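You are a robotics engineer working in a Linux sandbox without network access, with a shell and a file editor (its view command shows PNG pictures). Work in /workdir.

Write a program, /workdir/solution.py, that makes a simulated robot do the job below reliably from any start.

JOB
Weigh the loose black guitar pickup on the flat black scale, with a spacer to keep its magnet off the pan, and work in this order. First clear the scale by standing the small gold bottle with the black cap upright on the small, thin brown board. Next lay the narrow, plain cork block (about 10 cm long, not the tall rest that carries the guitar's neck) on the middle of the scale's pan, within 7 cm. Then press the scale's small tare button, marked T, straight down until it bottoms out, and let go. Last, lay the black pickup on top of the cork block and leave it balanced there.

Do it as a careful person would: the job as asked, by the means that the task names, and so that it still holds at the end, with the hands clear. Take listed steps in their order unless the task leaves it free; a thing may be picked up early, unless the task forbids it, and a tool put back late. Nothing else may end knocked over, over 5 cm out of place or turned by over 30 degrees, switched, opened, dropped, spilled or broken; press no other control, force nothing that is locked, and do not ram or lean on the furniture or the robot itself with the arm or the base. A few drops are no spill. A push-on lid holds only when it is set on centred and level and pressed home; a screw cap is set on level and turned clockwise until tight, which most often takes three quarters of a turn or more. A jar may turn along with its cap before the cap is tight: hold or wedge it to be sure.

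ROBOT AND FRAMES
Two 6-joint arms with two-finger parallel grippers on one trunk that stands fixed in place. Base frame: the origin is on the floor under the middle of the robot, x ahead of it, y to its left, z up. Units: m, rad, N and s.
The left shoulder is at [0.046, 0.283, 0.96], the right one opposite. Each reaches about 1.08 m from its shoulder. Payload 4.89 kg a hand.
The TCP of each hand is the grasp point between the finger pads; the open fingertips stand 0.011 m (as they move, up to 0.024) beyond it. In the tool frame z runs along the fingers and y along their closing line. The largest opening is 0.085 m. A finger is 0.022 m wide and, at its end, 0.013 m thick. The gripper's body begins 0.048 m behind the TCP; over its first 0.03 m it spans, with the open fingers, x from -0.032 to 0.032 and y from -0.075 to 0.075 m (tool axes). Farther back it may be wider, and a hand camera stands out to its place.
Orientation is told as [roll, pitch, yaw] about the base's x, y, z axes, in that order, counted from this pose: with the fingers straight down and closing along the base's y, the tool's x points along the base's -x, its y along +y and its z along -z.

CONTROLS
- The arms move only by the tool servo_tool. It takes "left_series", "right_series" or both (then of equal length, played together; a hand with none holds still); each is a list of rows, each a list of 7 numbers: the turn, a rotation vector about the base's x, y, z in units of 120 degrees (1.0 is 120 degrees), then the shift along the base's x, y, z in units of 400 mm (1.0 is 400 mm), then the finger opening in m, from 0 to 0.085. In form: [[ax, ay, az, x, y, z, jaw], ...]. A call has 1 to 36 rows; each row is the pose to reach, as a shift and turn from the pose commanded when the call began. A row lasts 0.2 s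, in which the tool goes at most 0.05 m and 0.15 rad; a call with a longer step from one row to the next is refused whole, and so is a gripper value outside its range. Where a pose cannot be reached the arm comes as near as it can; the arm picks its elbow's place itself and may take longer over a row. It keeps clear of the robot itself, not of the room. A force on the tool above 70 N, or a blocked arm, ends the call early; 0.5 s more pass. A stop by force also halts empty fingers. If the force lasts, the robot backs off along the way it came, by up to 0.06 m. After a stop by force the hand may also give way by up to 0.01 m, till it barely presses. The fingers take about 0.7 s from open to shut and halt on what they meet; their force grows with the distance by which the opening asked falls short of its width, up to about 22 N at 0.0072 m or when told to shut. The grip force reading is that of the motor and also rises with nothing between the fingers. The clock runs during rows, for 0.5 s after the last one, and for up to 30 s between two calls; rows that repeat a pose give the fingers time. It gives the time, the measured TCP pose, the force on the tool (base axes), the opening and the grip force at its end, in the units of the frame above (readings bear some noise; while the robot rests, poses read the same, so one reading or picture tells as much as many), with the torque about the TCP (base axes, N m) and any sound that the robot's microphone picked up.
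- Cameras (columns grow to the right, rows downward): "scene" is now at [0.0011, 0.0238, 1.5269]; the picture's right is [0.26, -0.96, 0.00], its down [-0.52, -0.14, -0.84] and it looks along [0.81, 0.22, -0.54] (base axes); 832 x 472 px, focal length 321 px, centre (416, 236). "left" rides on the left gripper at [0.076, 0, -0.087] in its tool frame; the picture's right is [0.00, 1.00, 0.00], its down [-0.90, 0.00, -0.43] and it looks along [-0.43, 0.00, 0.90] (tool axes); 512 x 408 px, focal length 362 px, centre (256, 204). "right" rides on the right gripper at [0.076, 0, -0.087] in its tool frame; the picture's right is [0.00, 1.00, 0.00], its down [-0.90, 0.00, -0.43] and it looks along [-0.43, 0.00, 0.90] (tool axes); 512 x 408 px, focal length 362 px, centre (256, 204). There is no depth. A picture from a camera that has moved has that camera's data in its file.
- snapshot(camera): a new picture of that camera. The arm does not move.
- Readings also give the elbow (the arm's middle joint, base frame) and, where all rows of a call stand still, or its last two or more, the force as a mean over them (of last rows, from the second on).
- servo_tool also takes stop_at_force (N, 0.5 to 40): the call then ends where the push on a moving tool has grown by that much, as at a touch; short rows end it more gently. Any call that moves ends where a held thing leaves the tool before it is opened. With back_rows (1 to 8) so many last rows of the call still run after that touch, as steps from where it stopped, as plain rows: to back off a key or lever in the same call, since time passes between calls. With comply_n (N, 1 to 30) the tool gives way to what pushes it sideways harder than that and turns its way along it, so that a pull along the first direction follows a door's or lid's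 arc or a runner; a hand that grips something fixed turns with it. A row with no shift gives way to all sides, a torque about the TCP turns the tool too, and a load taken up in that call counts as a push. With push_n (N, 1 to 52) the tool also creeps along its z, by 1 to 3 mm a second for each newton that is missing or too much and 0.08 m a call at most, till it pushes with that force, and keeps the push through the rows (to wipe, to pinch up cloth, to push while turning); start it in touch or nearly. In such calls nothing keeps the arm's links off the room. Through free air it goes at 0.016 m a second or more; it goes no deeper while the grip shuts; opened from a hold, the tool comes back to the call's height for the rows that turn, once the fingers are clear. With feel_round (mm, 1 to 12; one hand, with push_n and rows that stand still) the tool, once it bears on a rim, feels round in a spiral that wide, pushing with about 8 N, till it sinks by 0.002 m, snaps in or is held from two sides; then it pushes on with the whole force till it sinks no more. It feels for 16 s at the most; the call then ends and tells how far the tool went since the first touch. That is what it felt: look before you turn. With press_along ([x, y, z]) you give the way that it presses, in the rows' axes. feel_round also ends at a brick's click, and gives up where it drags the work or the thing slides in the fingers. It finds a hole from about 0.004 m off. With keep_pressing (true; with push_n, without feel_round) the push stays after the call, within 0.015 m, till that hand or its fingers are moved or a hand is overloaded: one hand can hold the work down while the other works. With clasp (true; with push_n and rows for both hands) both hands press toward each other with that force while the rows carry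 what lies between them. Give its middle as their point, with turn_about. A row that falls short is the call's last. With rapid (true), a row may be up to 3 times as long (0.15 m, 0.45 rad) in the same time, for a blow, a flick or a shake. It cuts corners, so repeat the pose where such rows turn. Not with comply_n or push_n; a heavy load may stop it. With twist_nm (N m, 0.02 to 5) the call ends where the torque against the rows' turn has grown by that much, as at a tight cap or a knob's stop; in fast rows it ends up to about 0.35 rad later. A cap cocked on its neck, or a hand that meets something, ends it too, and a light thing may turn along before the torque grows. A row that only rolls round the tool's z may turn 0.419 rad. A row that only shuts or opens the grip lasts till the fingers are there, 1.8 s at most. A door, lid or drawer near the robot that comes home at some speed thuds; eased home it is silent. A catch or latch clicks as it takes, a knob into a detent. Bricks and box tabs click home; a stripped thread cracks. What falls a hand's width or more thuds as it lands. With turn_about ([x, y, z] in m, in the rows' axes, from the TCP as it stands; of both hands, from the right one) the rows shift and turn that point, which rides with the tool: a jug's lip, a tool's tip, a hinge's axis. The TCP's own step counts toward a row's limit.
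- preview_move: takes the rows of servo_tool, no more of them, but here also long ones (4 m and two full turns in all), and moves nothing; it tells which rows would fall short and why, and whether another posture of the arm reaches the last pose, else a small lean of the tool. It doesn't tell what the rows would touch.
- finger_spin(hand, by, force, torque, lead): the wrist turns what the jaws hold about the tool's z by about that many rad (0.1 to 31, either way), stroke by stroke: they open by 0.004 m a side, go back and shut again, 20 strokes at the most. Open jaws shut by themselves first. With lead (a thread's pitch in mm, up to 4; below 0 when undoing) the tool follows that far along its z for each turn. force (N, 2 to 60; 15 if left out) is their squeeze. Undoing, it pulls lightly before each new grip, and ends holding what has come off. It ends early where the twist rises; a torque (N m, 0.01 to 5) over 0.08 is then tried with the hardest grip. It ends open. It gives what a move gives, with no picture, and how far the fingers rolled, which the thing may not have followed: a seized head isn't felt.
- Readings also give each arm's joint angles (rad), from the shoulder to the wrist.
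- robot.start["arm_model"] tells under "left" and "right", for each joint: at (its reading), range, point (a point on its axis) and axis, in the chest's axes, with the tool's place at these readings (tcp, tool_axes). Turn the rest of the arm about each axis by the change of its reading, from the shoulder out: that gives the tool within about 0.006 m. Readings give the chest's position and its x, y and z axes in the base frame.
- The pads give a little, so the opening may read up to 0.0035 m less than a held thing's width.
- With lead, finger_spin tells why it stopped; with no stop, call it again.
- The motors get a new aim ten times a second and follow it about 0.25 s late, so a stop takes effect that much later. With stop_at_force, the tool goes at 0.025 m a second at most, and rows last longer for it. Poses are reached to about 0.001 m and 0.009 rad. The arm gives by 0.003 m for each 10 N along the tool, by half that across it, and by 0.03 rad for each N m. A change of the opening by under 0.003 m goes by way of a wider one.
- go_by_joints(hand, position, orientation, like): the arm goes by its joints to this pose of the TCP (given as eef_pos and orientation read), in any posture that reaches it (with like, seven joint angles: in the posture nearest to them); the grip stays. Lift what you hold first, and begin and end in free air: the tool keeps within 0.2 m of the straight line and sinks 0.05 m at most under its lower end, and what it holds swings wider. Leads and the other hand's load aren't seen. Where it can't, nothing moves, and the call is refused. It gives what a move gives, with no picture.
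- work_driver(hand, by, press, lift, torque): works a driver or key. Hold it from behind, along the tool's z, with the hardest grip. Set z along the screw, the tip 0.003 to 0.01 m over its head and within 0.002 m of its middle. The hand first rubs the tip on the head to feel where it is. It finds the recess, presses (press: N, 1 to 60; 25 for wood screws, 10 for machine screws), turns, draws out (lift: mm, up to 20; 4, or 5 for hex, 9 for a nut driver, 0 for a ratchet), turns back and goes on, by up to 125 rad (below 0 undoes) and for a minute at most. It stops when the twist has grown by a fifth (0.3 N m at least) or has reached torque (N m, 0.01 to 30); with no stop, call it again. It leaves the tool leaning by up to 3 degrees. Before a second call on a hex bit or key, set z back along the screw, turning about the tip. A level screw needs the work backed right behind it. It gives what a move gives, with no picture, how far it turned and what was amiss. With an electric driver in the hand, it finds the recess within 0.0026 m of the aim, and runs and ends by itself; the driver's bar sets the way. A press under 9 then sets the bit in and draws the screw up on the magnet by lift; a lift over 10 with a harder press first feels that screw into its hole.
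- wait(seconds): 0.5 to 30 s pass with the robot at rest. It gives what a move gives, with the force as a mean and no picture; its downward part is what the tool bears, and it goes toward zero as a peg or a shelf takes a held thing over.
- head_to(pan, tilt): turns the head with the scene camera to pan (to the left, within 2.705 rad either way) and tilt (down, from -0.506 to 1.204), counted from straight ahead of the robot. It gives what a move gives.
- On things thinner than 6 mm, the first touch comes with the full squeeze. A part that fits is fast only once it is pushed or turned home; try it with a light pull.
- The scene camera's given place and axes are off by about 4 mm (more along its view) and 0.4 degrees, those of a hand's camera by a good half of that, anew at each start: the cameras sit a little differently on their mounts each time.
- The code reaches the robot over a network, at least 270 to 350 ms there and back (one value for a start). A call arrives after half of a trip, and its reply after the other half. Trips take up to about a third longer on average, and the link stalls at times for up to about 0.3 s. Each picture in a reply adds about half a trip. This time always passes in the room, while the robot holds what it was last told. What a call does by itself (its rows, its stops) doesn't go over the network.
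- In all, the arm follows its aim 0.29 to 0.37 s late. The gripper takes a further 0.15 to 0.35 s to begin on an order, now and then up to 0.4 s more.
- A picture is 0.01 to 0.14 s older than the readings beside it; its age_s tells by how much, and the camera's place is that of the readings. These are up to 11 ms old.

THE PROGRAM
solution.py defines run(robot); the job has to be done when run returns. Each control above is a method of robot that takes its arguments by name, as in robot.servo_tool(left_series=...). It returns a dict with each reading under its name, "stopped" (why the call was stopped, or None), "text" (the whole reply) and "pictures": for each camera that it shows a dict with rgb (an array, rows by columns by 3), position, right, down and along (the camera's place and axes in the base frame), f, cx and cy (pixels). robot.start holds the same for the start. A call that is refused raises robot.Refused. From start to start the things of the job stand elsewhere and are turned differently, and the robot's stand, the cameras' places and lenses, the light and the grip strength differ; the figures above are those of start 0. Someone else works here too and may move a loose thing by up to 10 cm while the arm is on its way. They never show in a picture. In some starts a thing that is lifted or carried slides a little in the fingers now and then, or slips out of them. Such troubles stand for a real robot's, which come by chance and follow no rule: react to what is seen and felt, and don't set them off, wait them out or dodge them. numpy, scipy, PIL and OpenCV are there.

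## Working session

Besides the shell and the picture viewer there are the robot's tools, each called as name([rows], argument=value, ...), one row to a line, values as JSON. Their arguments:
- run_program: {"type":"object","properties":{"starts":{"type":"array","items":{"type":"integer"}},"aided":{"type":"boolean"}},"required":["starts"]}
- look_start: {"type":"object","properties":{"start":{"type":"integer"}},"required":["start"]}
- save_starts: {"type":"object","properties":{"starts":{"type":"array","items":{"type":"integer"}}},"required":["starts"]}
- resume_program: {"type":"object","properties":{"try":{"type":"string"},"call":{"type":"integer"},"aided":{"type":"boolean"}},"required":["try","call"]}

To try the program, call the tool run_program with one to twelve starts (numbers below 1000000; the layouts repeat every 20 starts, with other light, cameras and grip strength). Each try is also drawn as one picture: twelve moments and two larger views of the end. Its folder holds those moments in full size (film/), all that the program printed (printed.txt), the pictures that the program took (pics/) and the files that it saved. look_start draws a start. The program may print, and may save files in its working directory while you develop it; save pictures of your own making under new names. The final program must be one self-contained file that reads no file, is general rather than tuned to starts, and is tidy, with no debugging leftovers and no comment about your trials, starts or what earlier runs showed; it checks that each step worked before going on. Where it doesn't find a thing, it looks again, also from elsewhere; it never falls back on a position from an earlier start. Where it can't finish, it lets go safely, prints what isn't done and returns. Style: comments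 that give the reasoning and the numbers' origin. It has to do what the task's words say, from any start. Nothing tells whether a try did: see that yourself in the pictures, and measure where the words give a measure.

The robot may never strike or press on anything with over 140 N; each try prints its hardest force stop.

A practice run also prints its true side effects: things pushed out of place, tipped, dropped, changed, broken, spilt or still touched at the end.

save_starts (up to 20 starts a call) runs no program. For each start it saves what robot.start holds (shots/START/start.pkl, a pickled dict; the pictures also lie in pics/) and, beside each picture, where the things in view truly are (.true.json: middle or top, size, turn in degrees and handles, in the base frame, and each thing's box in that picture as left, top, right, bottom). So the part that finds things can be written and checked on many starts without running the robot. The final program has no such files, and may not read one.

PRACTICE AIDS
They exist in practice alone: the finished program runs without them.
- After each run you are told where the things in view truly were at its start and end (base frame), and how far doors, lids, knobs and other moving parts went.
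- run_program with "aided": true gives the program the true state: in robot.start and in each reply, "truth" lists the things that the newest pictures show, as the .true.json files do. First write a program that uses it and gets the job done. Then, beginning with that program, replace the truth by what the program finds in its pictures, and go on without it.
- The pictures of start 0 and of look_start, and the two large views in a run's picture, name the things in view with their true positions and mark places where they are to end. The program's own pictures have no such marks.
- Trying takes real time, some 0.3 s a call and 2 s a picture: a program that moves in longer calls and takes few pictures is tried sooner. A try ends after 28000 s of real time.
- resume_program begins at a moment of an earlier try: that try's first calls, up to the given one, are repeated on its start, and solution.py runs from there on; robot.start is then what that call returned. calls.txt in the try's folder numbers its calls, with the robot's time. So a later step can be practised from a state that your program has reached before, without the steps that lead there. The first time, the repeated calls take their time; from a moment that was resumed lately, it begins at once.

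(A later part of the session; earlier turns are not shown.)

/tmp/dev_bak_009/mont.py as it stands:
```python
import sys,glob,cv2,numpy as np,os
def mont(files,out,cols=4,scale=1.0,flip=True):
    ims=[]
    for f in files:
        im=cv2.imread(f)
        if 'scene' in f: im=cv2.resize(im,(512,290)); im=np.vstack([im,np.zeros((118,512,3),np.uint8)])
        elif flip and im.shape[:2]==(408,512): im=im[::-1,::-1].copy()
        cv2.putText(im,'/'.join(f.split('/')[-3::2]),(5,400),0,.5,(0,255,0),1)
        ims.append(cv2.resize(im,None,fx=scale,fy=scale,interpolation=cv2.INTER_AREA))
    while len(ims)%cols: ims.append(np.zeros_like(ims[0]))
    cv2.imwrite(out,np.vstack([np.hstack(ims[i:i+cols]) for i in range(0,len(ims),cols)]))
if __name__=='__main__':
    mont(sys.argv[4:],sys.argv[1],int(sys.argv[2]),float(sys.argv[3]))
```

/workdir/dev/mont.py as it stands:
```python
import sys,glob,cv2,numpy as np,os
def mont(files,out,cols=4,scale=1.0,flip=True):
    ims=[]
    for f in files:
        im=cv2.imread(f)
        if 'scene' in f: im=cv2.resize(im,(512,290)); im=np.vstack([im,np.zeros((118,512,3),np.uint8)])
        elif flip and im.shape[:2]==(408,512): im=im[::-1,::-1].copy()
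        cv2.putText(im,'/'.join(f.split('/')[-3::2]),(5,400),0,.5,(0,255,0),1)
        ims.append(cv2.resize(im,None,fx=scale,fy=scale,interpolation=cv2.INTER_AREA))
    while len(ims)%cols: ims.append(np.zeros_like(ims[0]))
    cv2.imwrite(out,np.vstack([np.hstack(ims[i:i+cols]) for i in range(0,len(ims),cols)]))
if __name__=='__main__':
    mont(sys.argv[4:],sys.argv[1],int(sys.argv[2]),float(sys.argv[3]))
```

```bash
cd /workdir; ls runs | tail -20; for s in 102 107 109; do echo == $s; cat runs/011_start$s/printed.txt; cat runs/011_start$s/calls.txt | cut -c1-150; done
```

```text
009_start54
009_start55
010_start36
010_start37
010_start48
010_start55
010_start56
010_start57
010_start58
010_start59
011_start100
011_start101
011_start102
011_start103
011_start104
011_start105
011_start106
011_start107
011_start108
011_start109
== 102
Done: bottle on the board, cork on the pan, scale tared, pickup on the cork.
1 2.7 s servo_tool
2 5.4 s servo_tool
3 5.8 s snapshot
4 12.1 s servo_tool
5 12.5 s snapshot
6 16.8 s servo_tool
7 19.4 s servo_tool
8 19.7 s snapshot
9 25.0 s servo_tool
10 25.3 s snapshot
11 29.1 s servo_tool
12 29.4 s snapshot
13 34.1 s servo_tool
14 36.8 s servo_tool
15 40.4 s servo_tool
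16 42.4 s servo_tool
17 44.0 s servo_tool
18 44.4 s snapshot
19 47.0 s servo_tool
20 47.3 s snapshot
21 50.9 s servo_tool
22 51.2 s snapshot
23 54.4 s servo_tool
24 60.6 s servo_tool
25 64.5 s servo_tool
26 66.4 s servo_tool
27 68.3 s servo_tool
28 70.1 s servo_tool
29 72.1 s servo_tool
30 74.0 s servo_tool
31 74.3 s snapshot
32 76.4 s servo_tool
33 76.8 s snapshot
34 82.7 s servo_tool
35 83.0 s snapshot
36 86.2 s servo_tool
37 88.2 s servo_tool
38 90.9 s servo_tool
39 93.0 s servo_tool
40 96.6 s servo_tool
41 97.0 s snapshot
42 100.1 s servo_tool
43 100.5 s snapshot
44 106.4 s servo_tool
45 106.8 s snapshot
46 110.0 s servo_tool
47 112.0 s servo_tool
48 116.8 s servo_tool
49 117.2 s snapshot
50 119.8 s servo_tool
51 122.0 s servo_tool
52 123.9 s servo_tool
53 125.7 s servo_tool
54 127.7 s servo_tool
55 131.8 s servo_tool
56 132.1 s snapshot
57 136.5 s servo_tool
58 136.8 s snapshot
59 142.0 s servo_tool
60 142.4 s snapshot
61 146.0 s servo_tool
62 148.0 s servo_tool
63 150.1 s servo_tool
64 150.5 s snapshot
65 154.0 s servo_tool
66 156.2 s servo_tool
67 158.0 s servo_tool
68 159.8 s servo_tool
69 161.9 s servo_tool
70 165.7 s servo_tool
71 166.0 s snapshot
72 168.1 s servo_tool
73 168.5 s snapshot
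74 171.1 s servo_tool
75 173.6 s servo_tool
76 177.2 s servo_tool
77 179.6 s servo_tool
78 181.4 s servo_tool
79 183.4 s servo_tool
80 183.8 s snapshot
81 189.0 s servo_tool
82 191.8 s servo_tool
83 192.2 s snapshot
84 195.8 s servo_tool
85 196.1 s snapshot
86 198.9 s servo_tool
87 201.0 s servo_tool
88 204.1 s servo_tool
89 204.5 s snapshot
90 207.6 s servo_tool
91 209.8 s servo_tool
92 211.9 s servo_tool
93 213.8 s servo_tool
94 215.8 s servo_tool
95 219.6 s servo_tool
96 220.0 s snapshot
97 225.1 s servo_tool
98 227.6 s servo_tool
99 227.9 s snapshot
100 231.4 s servo_tool
== 107
Done: bottle on the board, cork on the pan, scale tared, pickup on the cork.
1 2.5 s servo_tool
2 5.1 s servo_tool
3 5.4 s snapshot
4 12.9 s servo_tool
5 13.2 s snapshot
6 18.4 s servo_tool
7 21.0 s servo_tool
8 21.3 s snapshot
9 27.6 s servo_tool
10 28.0 s snapshot
11 32.3 s servo_tool
12 32.7 s snapshot
13 37.4 s servo_tool
14 39.6 s servo_tool
15 44.4 s servo_tool
16 44.7 s snapshot
17 47.4 s servo_tool
18 49.3 s servo_tool
19 51.1 s servo_tool
20 52.9 s servo_tool
21 54.9 s servo_tool
22 56.7 s servo_tool
23 57.0 s snapshot
24 60.2 s servo_tool
25 60.6 s snapshot
26 65.3 s servo_tool
27 65.7 s snapshot
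28 69.2 s servo_tool
29 69.6 s snapshot
30 72.1 s servo_tool
31 72.5 s snapshot
32 77.1 s servo_tool
33 77.5 s snapshot
34 81.0 s servo_tool
35 83.6 s servo_tool
36 85.7 s servo_tool
37 86.0 s snapshot
38 89.7 s servo_tool
39 92.0 s servo_tool
40 93.8 s servo_tool
41 95.8 s servo_tool
42 97.7 s servo_tool
43 101.7 s servo_tool
44 102.1 s snapshot
45 104.3 s servo_tool
46 104.6 s snapshot
47 107.2 s servo_tool
48 109.6 s servo_tool
49 113.2 s servo_tool
50 115.3 s servo_tool
51 117.2 s servo_tool
52 119.2 s servo_tool
53 119.5 s snapshot
54 124.5 s servo_tool
55 127.3 s servo_tool
56 127.6 s snapshot
57 130.4 s servo_tool
58 130.8 s snapshot
59 133.5 s servo_tool
60 136.1 s servo_tool
61 141.2 s servo_tool
62 141.6 s snapshot
63 144.7 s servo_tool
64 146.9 s servo_tool
65 148.9 s servo_tool
66 151.1 s servo_tool
67 153.0 s servo_tool
68 156.8 s servo_tool
69 157.2 s snapshot
70 162.0 s servo_tool
71 165.3 s servo_tool
72 165.7 s snapshot
73 170.0 s servo_tool
== 109
Done: bottle on the board, cork on the pan, scale tared, pickup on the cork.
1 2.6 s servo_tool
2 5.5 s servo_tool
3 5.9 s snapshot
4 13.1 s servo_tool
5 13.5 s snapshot
6 18.7 s servo_tool
7 21.3 s servo_tool
8 21.7 s snapshot
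9 28.2 s servo_tool
10 28.6 s snapshot
11 33.4 s servo_tool
12 33.7 s snapshot
13 38.4 s servo_tool
14 40.5 s servo_tool
15 45.7 s servo_tool
16 46.0 s snapshot
17 48.7 s servo_tool
18 51.0 s servo_tool
19 52.6 s servo_tool
20 54.3 s servo_tool
21 56.3 s servo_tool
22 58.3 s servo_tool
23 58.8 s snapshot
24 61.8 s servo_tool
25 62.2 s snapshot
26 68.4 s servo_tool
27 73.3 s servo_tool
28 73.7 s snapshot
29 79.8 s servo_tool
30 84.2 s servo_tool
31 84.6 s snapshot
32 88.4 s servo_tool
33 90.4 s servo_tool
34 92.3 s servo_tool
35 92.7 s snapshot
36 96.2 s servo_tool
37 98.5 s servo_tool
38 100.2 s servo_tool
39 102.0 s servo_tool
40 104.1 s servo_tool
41 108.1 s servo_tool
42 108.5 s snapshot
43 110.5 s servo_tool
44 110.9 s snapshot
45 113.4 s servo_tool
46 115.7 s servo_tool
47 119.0 s servo_tool
48 121.2 s servo_tool
49 123.0 s servo_tool
50 124.9 s servo_tool
51 125.3 s snapshot
52 130.3 s servo_tool
53 132.8 s servo_tool
54 133.1 s snapshot
55 138.0 s servo_tool
56 138.4 s snapshot
57 141.2 s servo_tool
58 143.8 s servo_tool
59 148.6 s servo_tool
60 149.1 s snapshot
61 152.0 s servo_tool
62 154.2 s servo_tool
63 155.8 s servo_tool
64 157.6 s servo_tool
65 159.5 s servo_tool
66 163.1 s servo_tool
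67 163.5 s snapshot
68 166.8 s servo_tool
69 167.4 s snapshot
70 173.6 s servo_tool
```

```bash
cd /workdir; cat dev/p4_job.py
```

```text
# ------------------------------------------------------------------ the job

BASE = {"bottle": "board", "cork": "scale", "pickup": "cork"}
STEPS = {"bottle": "stand the bottle on the board", "cork": "lay the cork on the pan",
         "tare": "press the tare button", "pickup": "lay the pickup on the cork"}
EMPTY = 0.008  # fingers that shut to less than this hold nothing


class Job:
    """Does the steps in their order, each until a picture or a reading shows that it holds."""

    def __init__(self, robot):
        self.arms = [Arm(robot, "left"), Arm(robot, "right")]
        self.arm = self.arms[1]
        self.bench = Bench()
        self.things = self.bench.things
        self.planner = Planner(self.bench, self.arms)
        self.held = None  # the thing in the working hand, in that hand's frame
        self.tared, self.clicks, self.guesses = False, 0, 0

    # -- looking

    def park(self, arm):
        """Off to the arm's own side, in front of the bench and well above it."""
        q = pose((0.5, 0.5 * arm.sign, 1.15), 0)
        if np.linalg.norm(arm.q - q) > 0.03:
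            arm.opening = OPEN
            arm.travel(q)

    def use(self, arm):
        """Work with an arm; the other gets out of its way."""
        self.arm = arm
        self.park(self.arms[arm is self.arms[0]])
        return arm

    def arm_for(self, place):
        """Keep to the working arm unless a place lies well over on the other's side."""
        return self.use(self.arm if self.arm.sign * place[1] > -0.2 else self.arms[int(place[1] < 0)])

    def look_at(self, place, height=0.2, heading=0.0):
        """Look down on a place with the TCP at a height over the bench, and note all that is seen."""
        arm = self.arm_for(place)
        arm.opening = OPEN
        # The camera sits 0.076 behind and 0.087 above the TCP. Aimed 20 degrees forward of
        # straight down, it has the place just under the picture's middle and clear of the fingers.
        ahead = (height + 0.087 - 0.02) * np.tan(deg(20)) - 0.076
        arm.travel(arm.drawn_in(pose([*(place[:2] - ahead * yawed(heading)[:2, 0]), BENCH + height], heading)))
        view = arm.view()
        self.bench.update_all(view)
        return view

    def survey(self):
        """From 0.34 m up a picture spans 0.65 m of the bench, so three cover what the arms reach."""
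        for x in (0.74, 0.62, 0.86):
            if self.bench.front is None:
                self.look_at(np.array([x, -0.05]), 0.34)
        if self.bench.front is None:
            raise GiveUp("the bench was not found")
        for y in (-0.35, 0.35):
            self.look_at(np.array([self.bench.back - 0.1, y]), 0.34)

    def need(self, kind):
        """Seek a thing that is not known: around its last place first, then along the bench."""
        if kind in self.things:
            return self.things[kind]
        middle = self.bench.back - 0.1
        last = self.bench.last_place.get(kind, np.array([middle, 0.0]))
        along = sorted(np.arange(-0.6, 0.61, 0.2), key=lambda y: abs(y - last[1]))
        stations = [(last, 0.26, 0), (last, 0.16, 0.7), (last, 0.16, -0.7)]
        stations += [(np.array([middle, y]), 0.3, 0) for y in along]
        stations += [(np.array([middle, y + 0.1]), 0.2, 0.4) for y in along]
        for place, height, heading in stations:
            if kind not in self.things:
                self.look_at(place, height, heading)
        if kind not in self.things:
            hunch = self.bench.hunches.get(kind)
            self.guesses += 1
            if not hunch or hunch.score < 0.7 * SURE[kind] or self.guesses > 3:
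                raise GiveUp(f"the {kind} was not found")
            self.bench.note(hunch)  # nothing else lies on the strip, so a weak match there is worth a try
        if apart(self.things[kind].centre, last) < 0.03 or self.things[kind].score < SURE[kind]:
            self.bench.faint.add(kind)  # it had not gone, but lies in a way that hardly shows
        return self.things[kind]

    # -- the state of the job

    def goal(self, kind):
        """The middle of a thing's base; the cork lies across the pan, in line with the way that things come."""
        base = self.things[BASE[kind]]
        if kind == "bottle":
            return Goal(base.at([0, 0, base.size[2] / 2]), HEADINGS, UP)
        if kind == "cork":
            return Goal(base.at(PAN_MIDDLE), base.yaw + deg([90, -90]), UP)
        return Goal(base.at([0, 0, base.size[2] / 2]), base.yaw + deg([0, 180]), UP)

    def rests(self, kind):
        """Whether a thing was last seen level and well within its place."""
        if kind not in self.things or BASE[kind] not in self.things:
            return False
        thing, goal = self.things[kind], self.goal(kind)
        along, across, _ = np.abs((thing.centre - goal.point) @ self.things[BASE[kind]].axes)
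        # The bottle's whole foot is on the board, the cork is within 5 cm where 7 are allowed,
        # and the pickup's middle is at least 8 mm inside the cork's edges.
        limit = {"bottle": (0.024, 0.009), "cork": (0.035, 0.035), "pickup": (0.025, 0.010)}[kind]
        level = np.sin(thing.tilt) < np.sin(deg(5))
        return level and along < limit[0] and across < limit[1] and abs(thing.foot - goal.point[2]) < 0.004

    def open_steps(self):
        return [step for step in STEPS if not (self.tared if step == "tare" else self.rests(step))]

    # -- moving a thing

    def grasp(self, kind, goal, grasp):
        """Take a thing, looking again just before: someone may have moved it. True if it is held."""
        for _ in range(3):
            arm, thing = self.use(grasp.arm), self.things[kind]
            arm.opening = grasp.opening
            arm.travel(raised(grasp.q, thing.top + TIP + 0.017 - grasp.q[2]))  # the open tips some 3 cm over it
            self.bench.update(arm.view(), kind)
            if kind not in self.things:
                return False
            if self.things[kind].off(thing) < 0.006:  # no more than two views differ by
                break
            grasp = self.planner.plan(self.things[kind], goal, self.planner.grasps(self.things[kind]))
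            if not grasp:
                return False
        else:
            return False
        q = grasp.q + [*(self.things[kind].centre - thing.centre), 0, 0]
        if kind != "bottle" or thing.fallen:
            q[3] += wrap(self.things[kind].yaw - thing.yaw, np.pi)
        thing, above = self.things[kind], pose([*q[:2], arm.q[2]], *q[3:])
        # 4 N is well over the force reading's noise and harms nothing.
        arm.go(above, q, step=0.01, stop_at_force=4)
        if np.linalg.norm(arm.q[:3] - q[:3]) < 0.006:
            if abs(arm.fingers(0) - grasp.width) < 0.005:  # the pads give by up to 3.5 mm
                self.held = squeezed(in_hand(thing, arm.q))
                return True
            arm.fingers(grasp.opening)
        self.planner.failed.append((thing, q[3]))
        arm.go(above, step=0.02)
        return False

    def carry(self, width, goal, base):
        """Carry the held thing until it hangs over the goal, or until the hold is lost."""
        arm, kind = self.arm, self.held.kind
        route = self.planner.route(arm, self.held, width, goal)
        if base:
            # Just short of the base it is still in view: see that nobody has moved it.
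            known = self.things[base]
            short = sum(1 for _ in itertools.takewhile(
                lambda q: known.column.gap(carried(self.held, q).surface()).min() > 0.01, route))
            if short and not arm.go(*route[:short], step=0.016):
                return
            route = route[short:]
            self.bench.note(carried(self.held, arm.q))
            if self.bench.update(arm.view(), base) and self.things[base].off(known) > 0.012:
                route = self.planner.route(arm, self.held, width, self.goal(kind))
            else:
                self.bench.note(known)  # this close view is partial: only a plain shift counts
        if route and arm.read("width") > EMPTY:
            arm.go(*route, step=0.016)

    def set_down(self):
        """Lower the held thing until it bears on something, let go and rise."""
        arm, thing = self.arm, carried(self.held, self.arm.q)
        if arm.read("width") > EMPTY:
            arm.go(raised(arm.q, BENCH - 0.008 - thing.foot), step=0.006, stop_at_force=3)
        thing, self.held, width = carried(self.held, arm.q), None, arm.read("width")
        if width > EMPTY:
            arm.fingers(width + 0.006)  # gently at first, so that it settles between the pads
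            arm.fingers(width + 0.024)
        arm.go(arm.drawn_in(raised(arm.q, 0.07)), step=0.02)
        self.bench.disturb(thing.kind, thing.centre)
        if width > EMPTY:
            thing.centre[2] += self.bench.ground(thing.kind, thing.centre) - thing.foot
            self.bench.note(replace(thing, score=0))

    def transfer(self, kind, goal, grasp, base=None):
        if self.grasp(kind, goal, grasp):
            self.carry(grasp.width, goal, base)
            self.set_down()

    def lay_aside(self, thing, grasps, onward=None):
        """Lay a thing on a free spot, so turned that it can be taken to an onward goal. False if there is no way."""
        for spot, turn in itertools.product(self.planner.free_spots(thing), deg([0, 45, -45, 90, -90, 135, -135, 180])):
            goal = Goal(spot, [thing.yaw + turn], thing.axes[2])
            grasp = self.planner.plan(thing, goal, grasps)
            laid = Thing(thing.kind, spot + (thing.centre[2] - thing.foot) * UP, yawed(turn) @ thing.axes)
            if grasp and (not onward or self.planner.plan(laid, onward, self.planner.grasps(laid))):
                self.transfer(thing.kind, goal, grasp)
                return True
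        return False

    def nudge(self, thing):
        """Draw a thing out of a tight place with the shut fingertips, or tip a pickup back onto its base."""
        shift = self.planner.way_out(thing)
        if shift is None:
            raise GiveUp(f"there is no room to take the {thing.kind}")
        arm = self.arm_for(thing.centre)
        q = pose([*thing.centre[:2], thing.top + TIP + 0.01], arm.posture(pose(thing.centre, 0))[0])
        arm.travel(raised(q, 0.03))
        arm.fingers(0)
        if not arm.go(q, pose(thing.centre + TIP * UP, q[3]), step=0.006, stop_at_force=3):
            # The arm gives 0.3 mm a newton: 2 to 4 mm deeper, the rubber tips press with about 10 N,
            # which drags any of these things, the heaviest of which weighs 1.2 N.
            arm.go(raised(arm.q, -0.002), raised(arm.q + [*shift, 0, 0], -0.004), step=0.005, stop_at_force=22)
        arm.go(arm.drawn_in(raised(arm.q, 0.06)), step=0.02)
        self.bench.disturb(thing.kind, thing.centre + shift)

    def bring(self, kind):
        """One try at putting a thing in its place, or at least at making that possible."""
        self.look_at(self.bench.last_place[kind])
        if len(self.things) < len(KINDS) or self.rests(kind):
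            return
        if kind == "cork":
            self.tared, self.clicks = False, 0
        thing, goal = self.things[kind], self.goal(kind)
        grasps = self.planner.grasps(thing)
        grasp = self.planner.plan(thing, goal, grasps)
        if grasp:
            self.transfer(kind, goal, grasp, BASE[kind])
        elif not (grasps and self.lay_aside(thing, grasps, goal)):
            self.nudge(thing)
        self.look_at(self.bench.last_place[kind])

    def unload(self):
        """Take the pickup off the scale or the cork, so that an earlier step can be done again."""
        pickup = self.things["pickup"]
        if not self.lay_aside(pickup, self.planner.grasps(pickup)):
            self.nudge(pickup)
        self.look_at(self.bench.last_place["pickup"])

    def tare(self):
        """Press the button with the cork alone on the pan; the click and the display tell whether it took."""
        self.look_at(self.things["scale"].at(DISPLAY / 2))
        if not self.rests("cork"):
            return
        arm, scale = self.arm, self.things["scale"]
        touch = pose(scale.at(BUTTON) + TIP * UP, scale.yaw)
        arm.travel(raised(touch, 0.04))
        arm.fingers(0)
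        touched = not arm.go(raised(touch, 0.008), raised(touch, -0.008), step=0.004, stop_at_force=2)
        sounds = arm.state["text"]
        if touched and abs(arm.q[2] - touch[2]) < 0.006:  # else it has met something other than the button
            arm.go(arm.q, rest=5, push_n=25)  # 10 N sink it by 1.6 of its 2 mm, 25 N hold it at the bottom
        bottomed, clicked = arm.read("force")[2] > 20, "click" in sounds + arm.state["text"]
        arm.go(raised(touch, 0.04), step=0.02)
        zero = self.look_at(scale.at(DISPLAY / 2)).reads_zero(self.things.get("scale", scale))
        # Glare can spoil the reading of the display: from the second click on, the click is enough.
        self.clicks += clicked
        self.tared = bottomed and bool(zero or self.clicks > (zero is False))

    def run(self):
        self.survey()
        for _ in range(24):  # five rounds do when all goes well
            for kind in KINDS:  # all have to be known, or a carry might run into one
                self.need(kind)
            if len(self.things) < len(KINDS):
                continue
            steps, pickup = self.open_steps(), self.things["pickup"]
            if not steps:
                # The board is out of sight from the scale: see that the first step still holds.
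                self.look_at(self.things["bottle"].centre)
                if not self.open_steps():
                    return
            elif steps[0] in ("cork", "tare") and pickup.top > BENCH + pickup.size[2] + 0.003:
                self.unload()
            elif steps[0] == "tare":
                self.tare()
            else:
                self.bring(steps[0])
        if self.open_steps():
            raise GiveUp("too many tries")

    def clear_hands(self):
        """Put down whatever is still held, and get out of the way."""
        if self.held:
            self.set_down()
        self.park(self.arm)


def run(robot):
    job = Job(robot)
    try:
        job.run()
    except (GiveUp, robot.Refused) as reason:
        print(f"Stopped: {reason}. Not done: {'; '.join(STEPS[step] for step in job.open_steps())}.")
    else:
        print("Done: bottle on the board, cork on the pan, scale tared, pickup on the cork.")
    finally:
        job.clear_hands()
```

View /workdir/runs/011_start102/film.png

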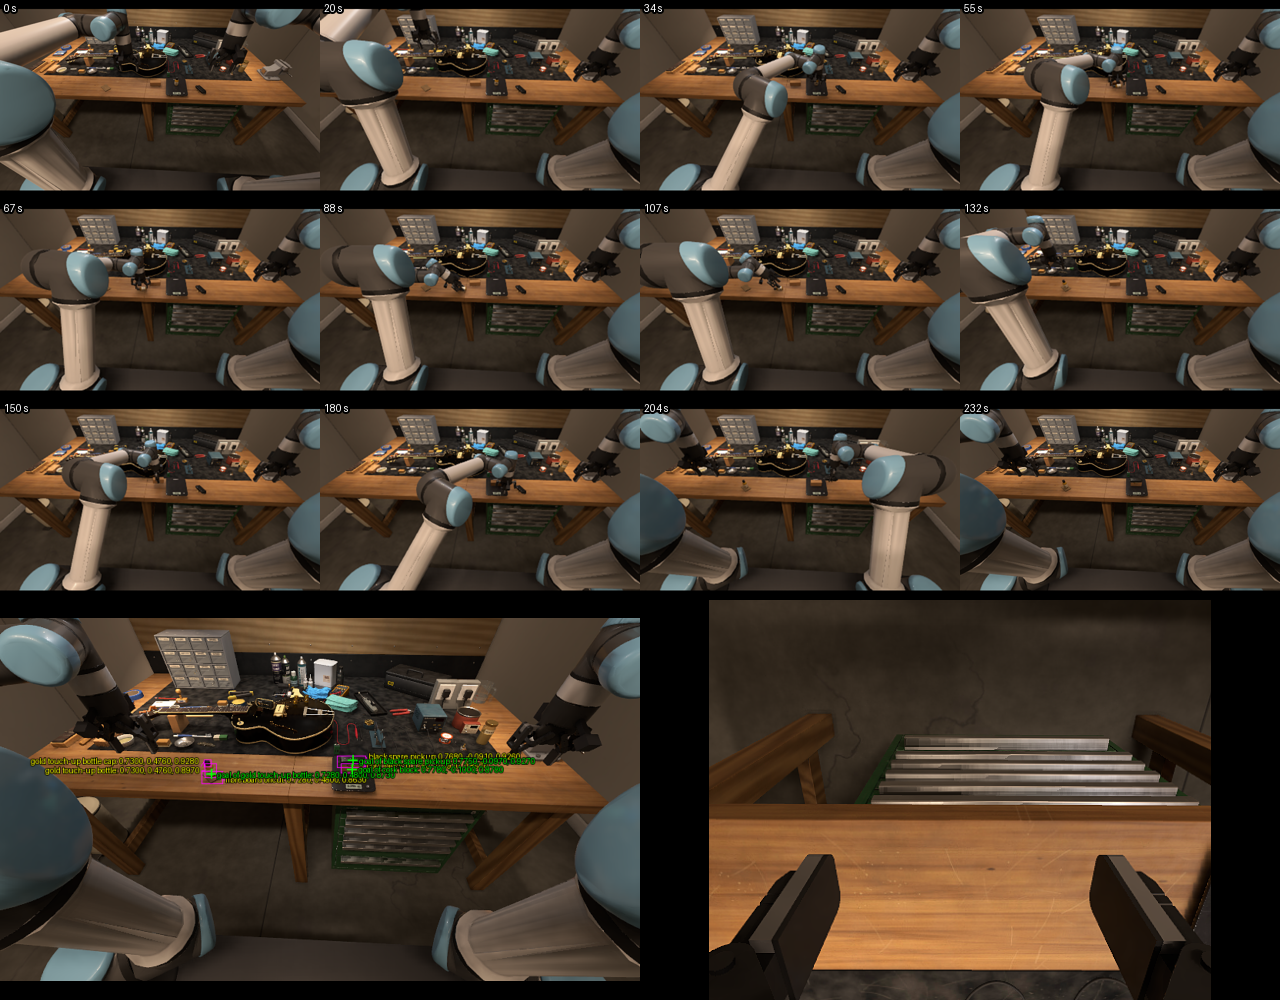

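```bash
cd /workdir; cat dev/at.py; ls runs/011_start102 runs/011_start102/pics | head -80
```

```text
"""python3 dev/at.py run:call ...  -> montage of the pictures of these snapshot calls"""
import sys,glob; sys.path.insert(0,'dev')
from mont import mont
def pic(run,call):
    d='runs/%s_start%s'%tuple(run.split('_')); snaps=[int(l.split()[0]) for l in open(d+'/calls.txt') if 'snapshot' in l]
    pngs=[f for f in sorted(glob.glob(d+'/pics/*.png')) if '/000_' not in f]
    return pngs[min(range(len(snaps)),key=lambda i:abs(snaps[i]-int(call)))]
if __name__=='__main__':
    fs=[pic(*a.split(':')) for a in sys.argv[1:]]; print(fs); mont(fs,'dev/m1.png',4,.75)
runs/011_start102:
calls.txt
film
film.png
pics
printed.txt
solution.py

runs/011_start102/pics:
000_left.json
000_left.png
000_right.json
000_right.png
000_scene.json
000_scene.png
004_right.json
004_right.png
007_right.json
007_right.png
011_left.json
011_left.png
014_left.json
014_left.png
016_left.json
016_left.png
024_left.json
024_left.png
027_left.json
027_left.png
029_left.json
029_left.png
042_left.json
042_left.png
044_left.json
044_left.png
047_left.json
047_left.png
055_left.json
055_left.png
057_left.json
057_left.png
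060_left.json
060_left.png
065_left.json
065_left.png
074_left.json
074_left.png
076_left.json
076_left.png
079_left.json
079_left.png
084_left.json
084_left.png
092_left.json
092_left.png
094_left.json
094_left.png
103_left.json
103_left.png
107_right.json
107_right.png
109_right.json
109_right.png
114_right.json
114_right.png
122_right.json
122_right.png
126_left.json
126_left.png
```

```bash
cd /workdir; python3 dev/at.py 011_102:12 011_102:18 011_102:20 011_102:22 011_102:31 011_102:33 011_102:35 011_102:41 011_102:43 011_102:45 011_102:49 011_102:56
```

```text
['runs/011_start102/pics/016_left.png', 'runs/011_start102/pics/024_left.png', 'runs/011_start102/pics/027_left.png', 'runs/011_start102/pics/029_left.png', 'runs/011_start102/pics/042_left.png', 'runs/011_start102/pics/044_left.png', 'runs/011_start102/pics/047_left.png', 'runs/011_start102/pics/055_left.png', 'runs/011_start102/pics/057_left.png', 'runs/011_start102/pics/060_left.png', 'runs/011_start102/pics/065_left.png', 'runs/011_start102/pics/074_left.png']
```

View /workdir/dev/m1.png

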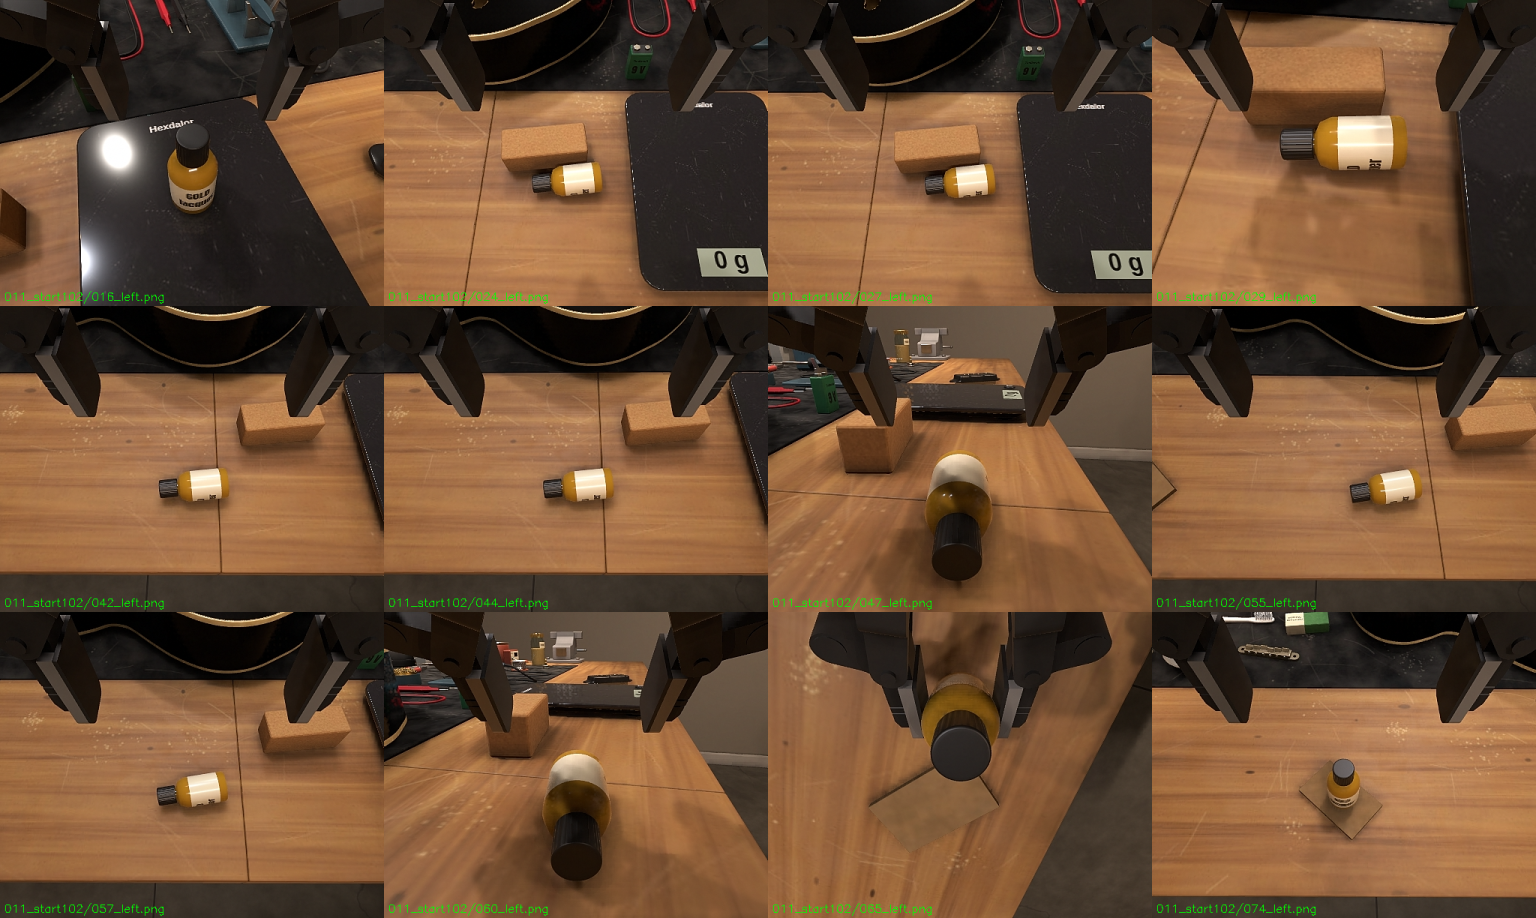

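```bash
cd /workdir; python3 dev/at.py 011_107:25 011_107:27 011_107:29 011_107:31 011_107:33 011_107:37 011_109:25 011_109:28 011_109:31 011_109:35 011_109:67 011_109:69
```

```text
['runs/011_start107/pics/033_left.png', 'runs/011_start107/pics/036_left.png', 'runs/011_start107/pics/038_left.png', 'runs/011_start107/pics/041_left.png', 'runs/011_start107/pics/043_left.png', 'runs/011_start107/pics/049_left.png', 'runs/011_start109/pics/035_left.png', 'runs/011_start109/pics/039_right.png', 'runs/011_start109/pics/044_left.png', 'runs/011_start109/pics/049_left.png', 'runs/011_start109/pics/090_right.png', 'runs/011_start109/pics/093_right.png']
```

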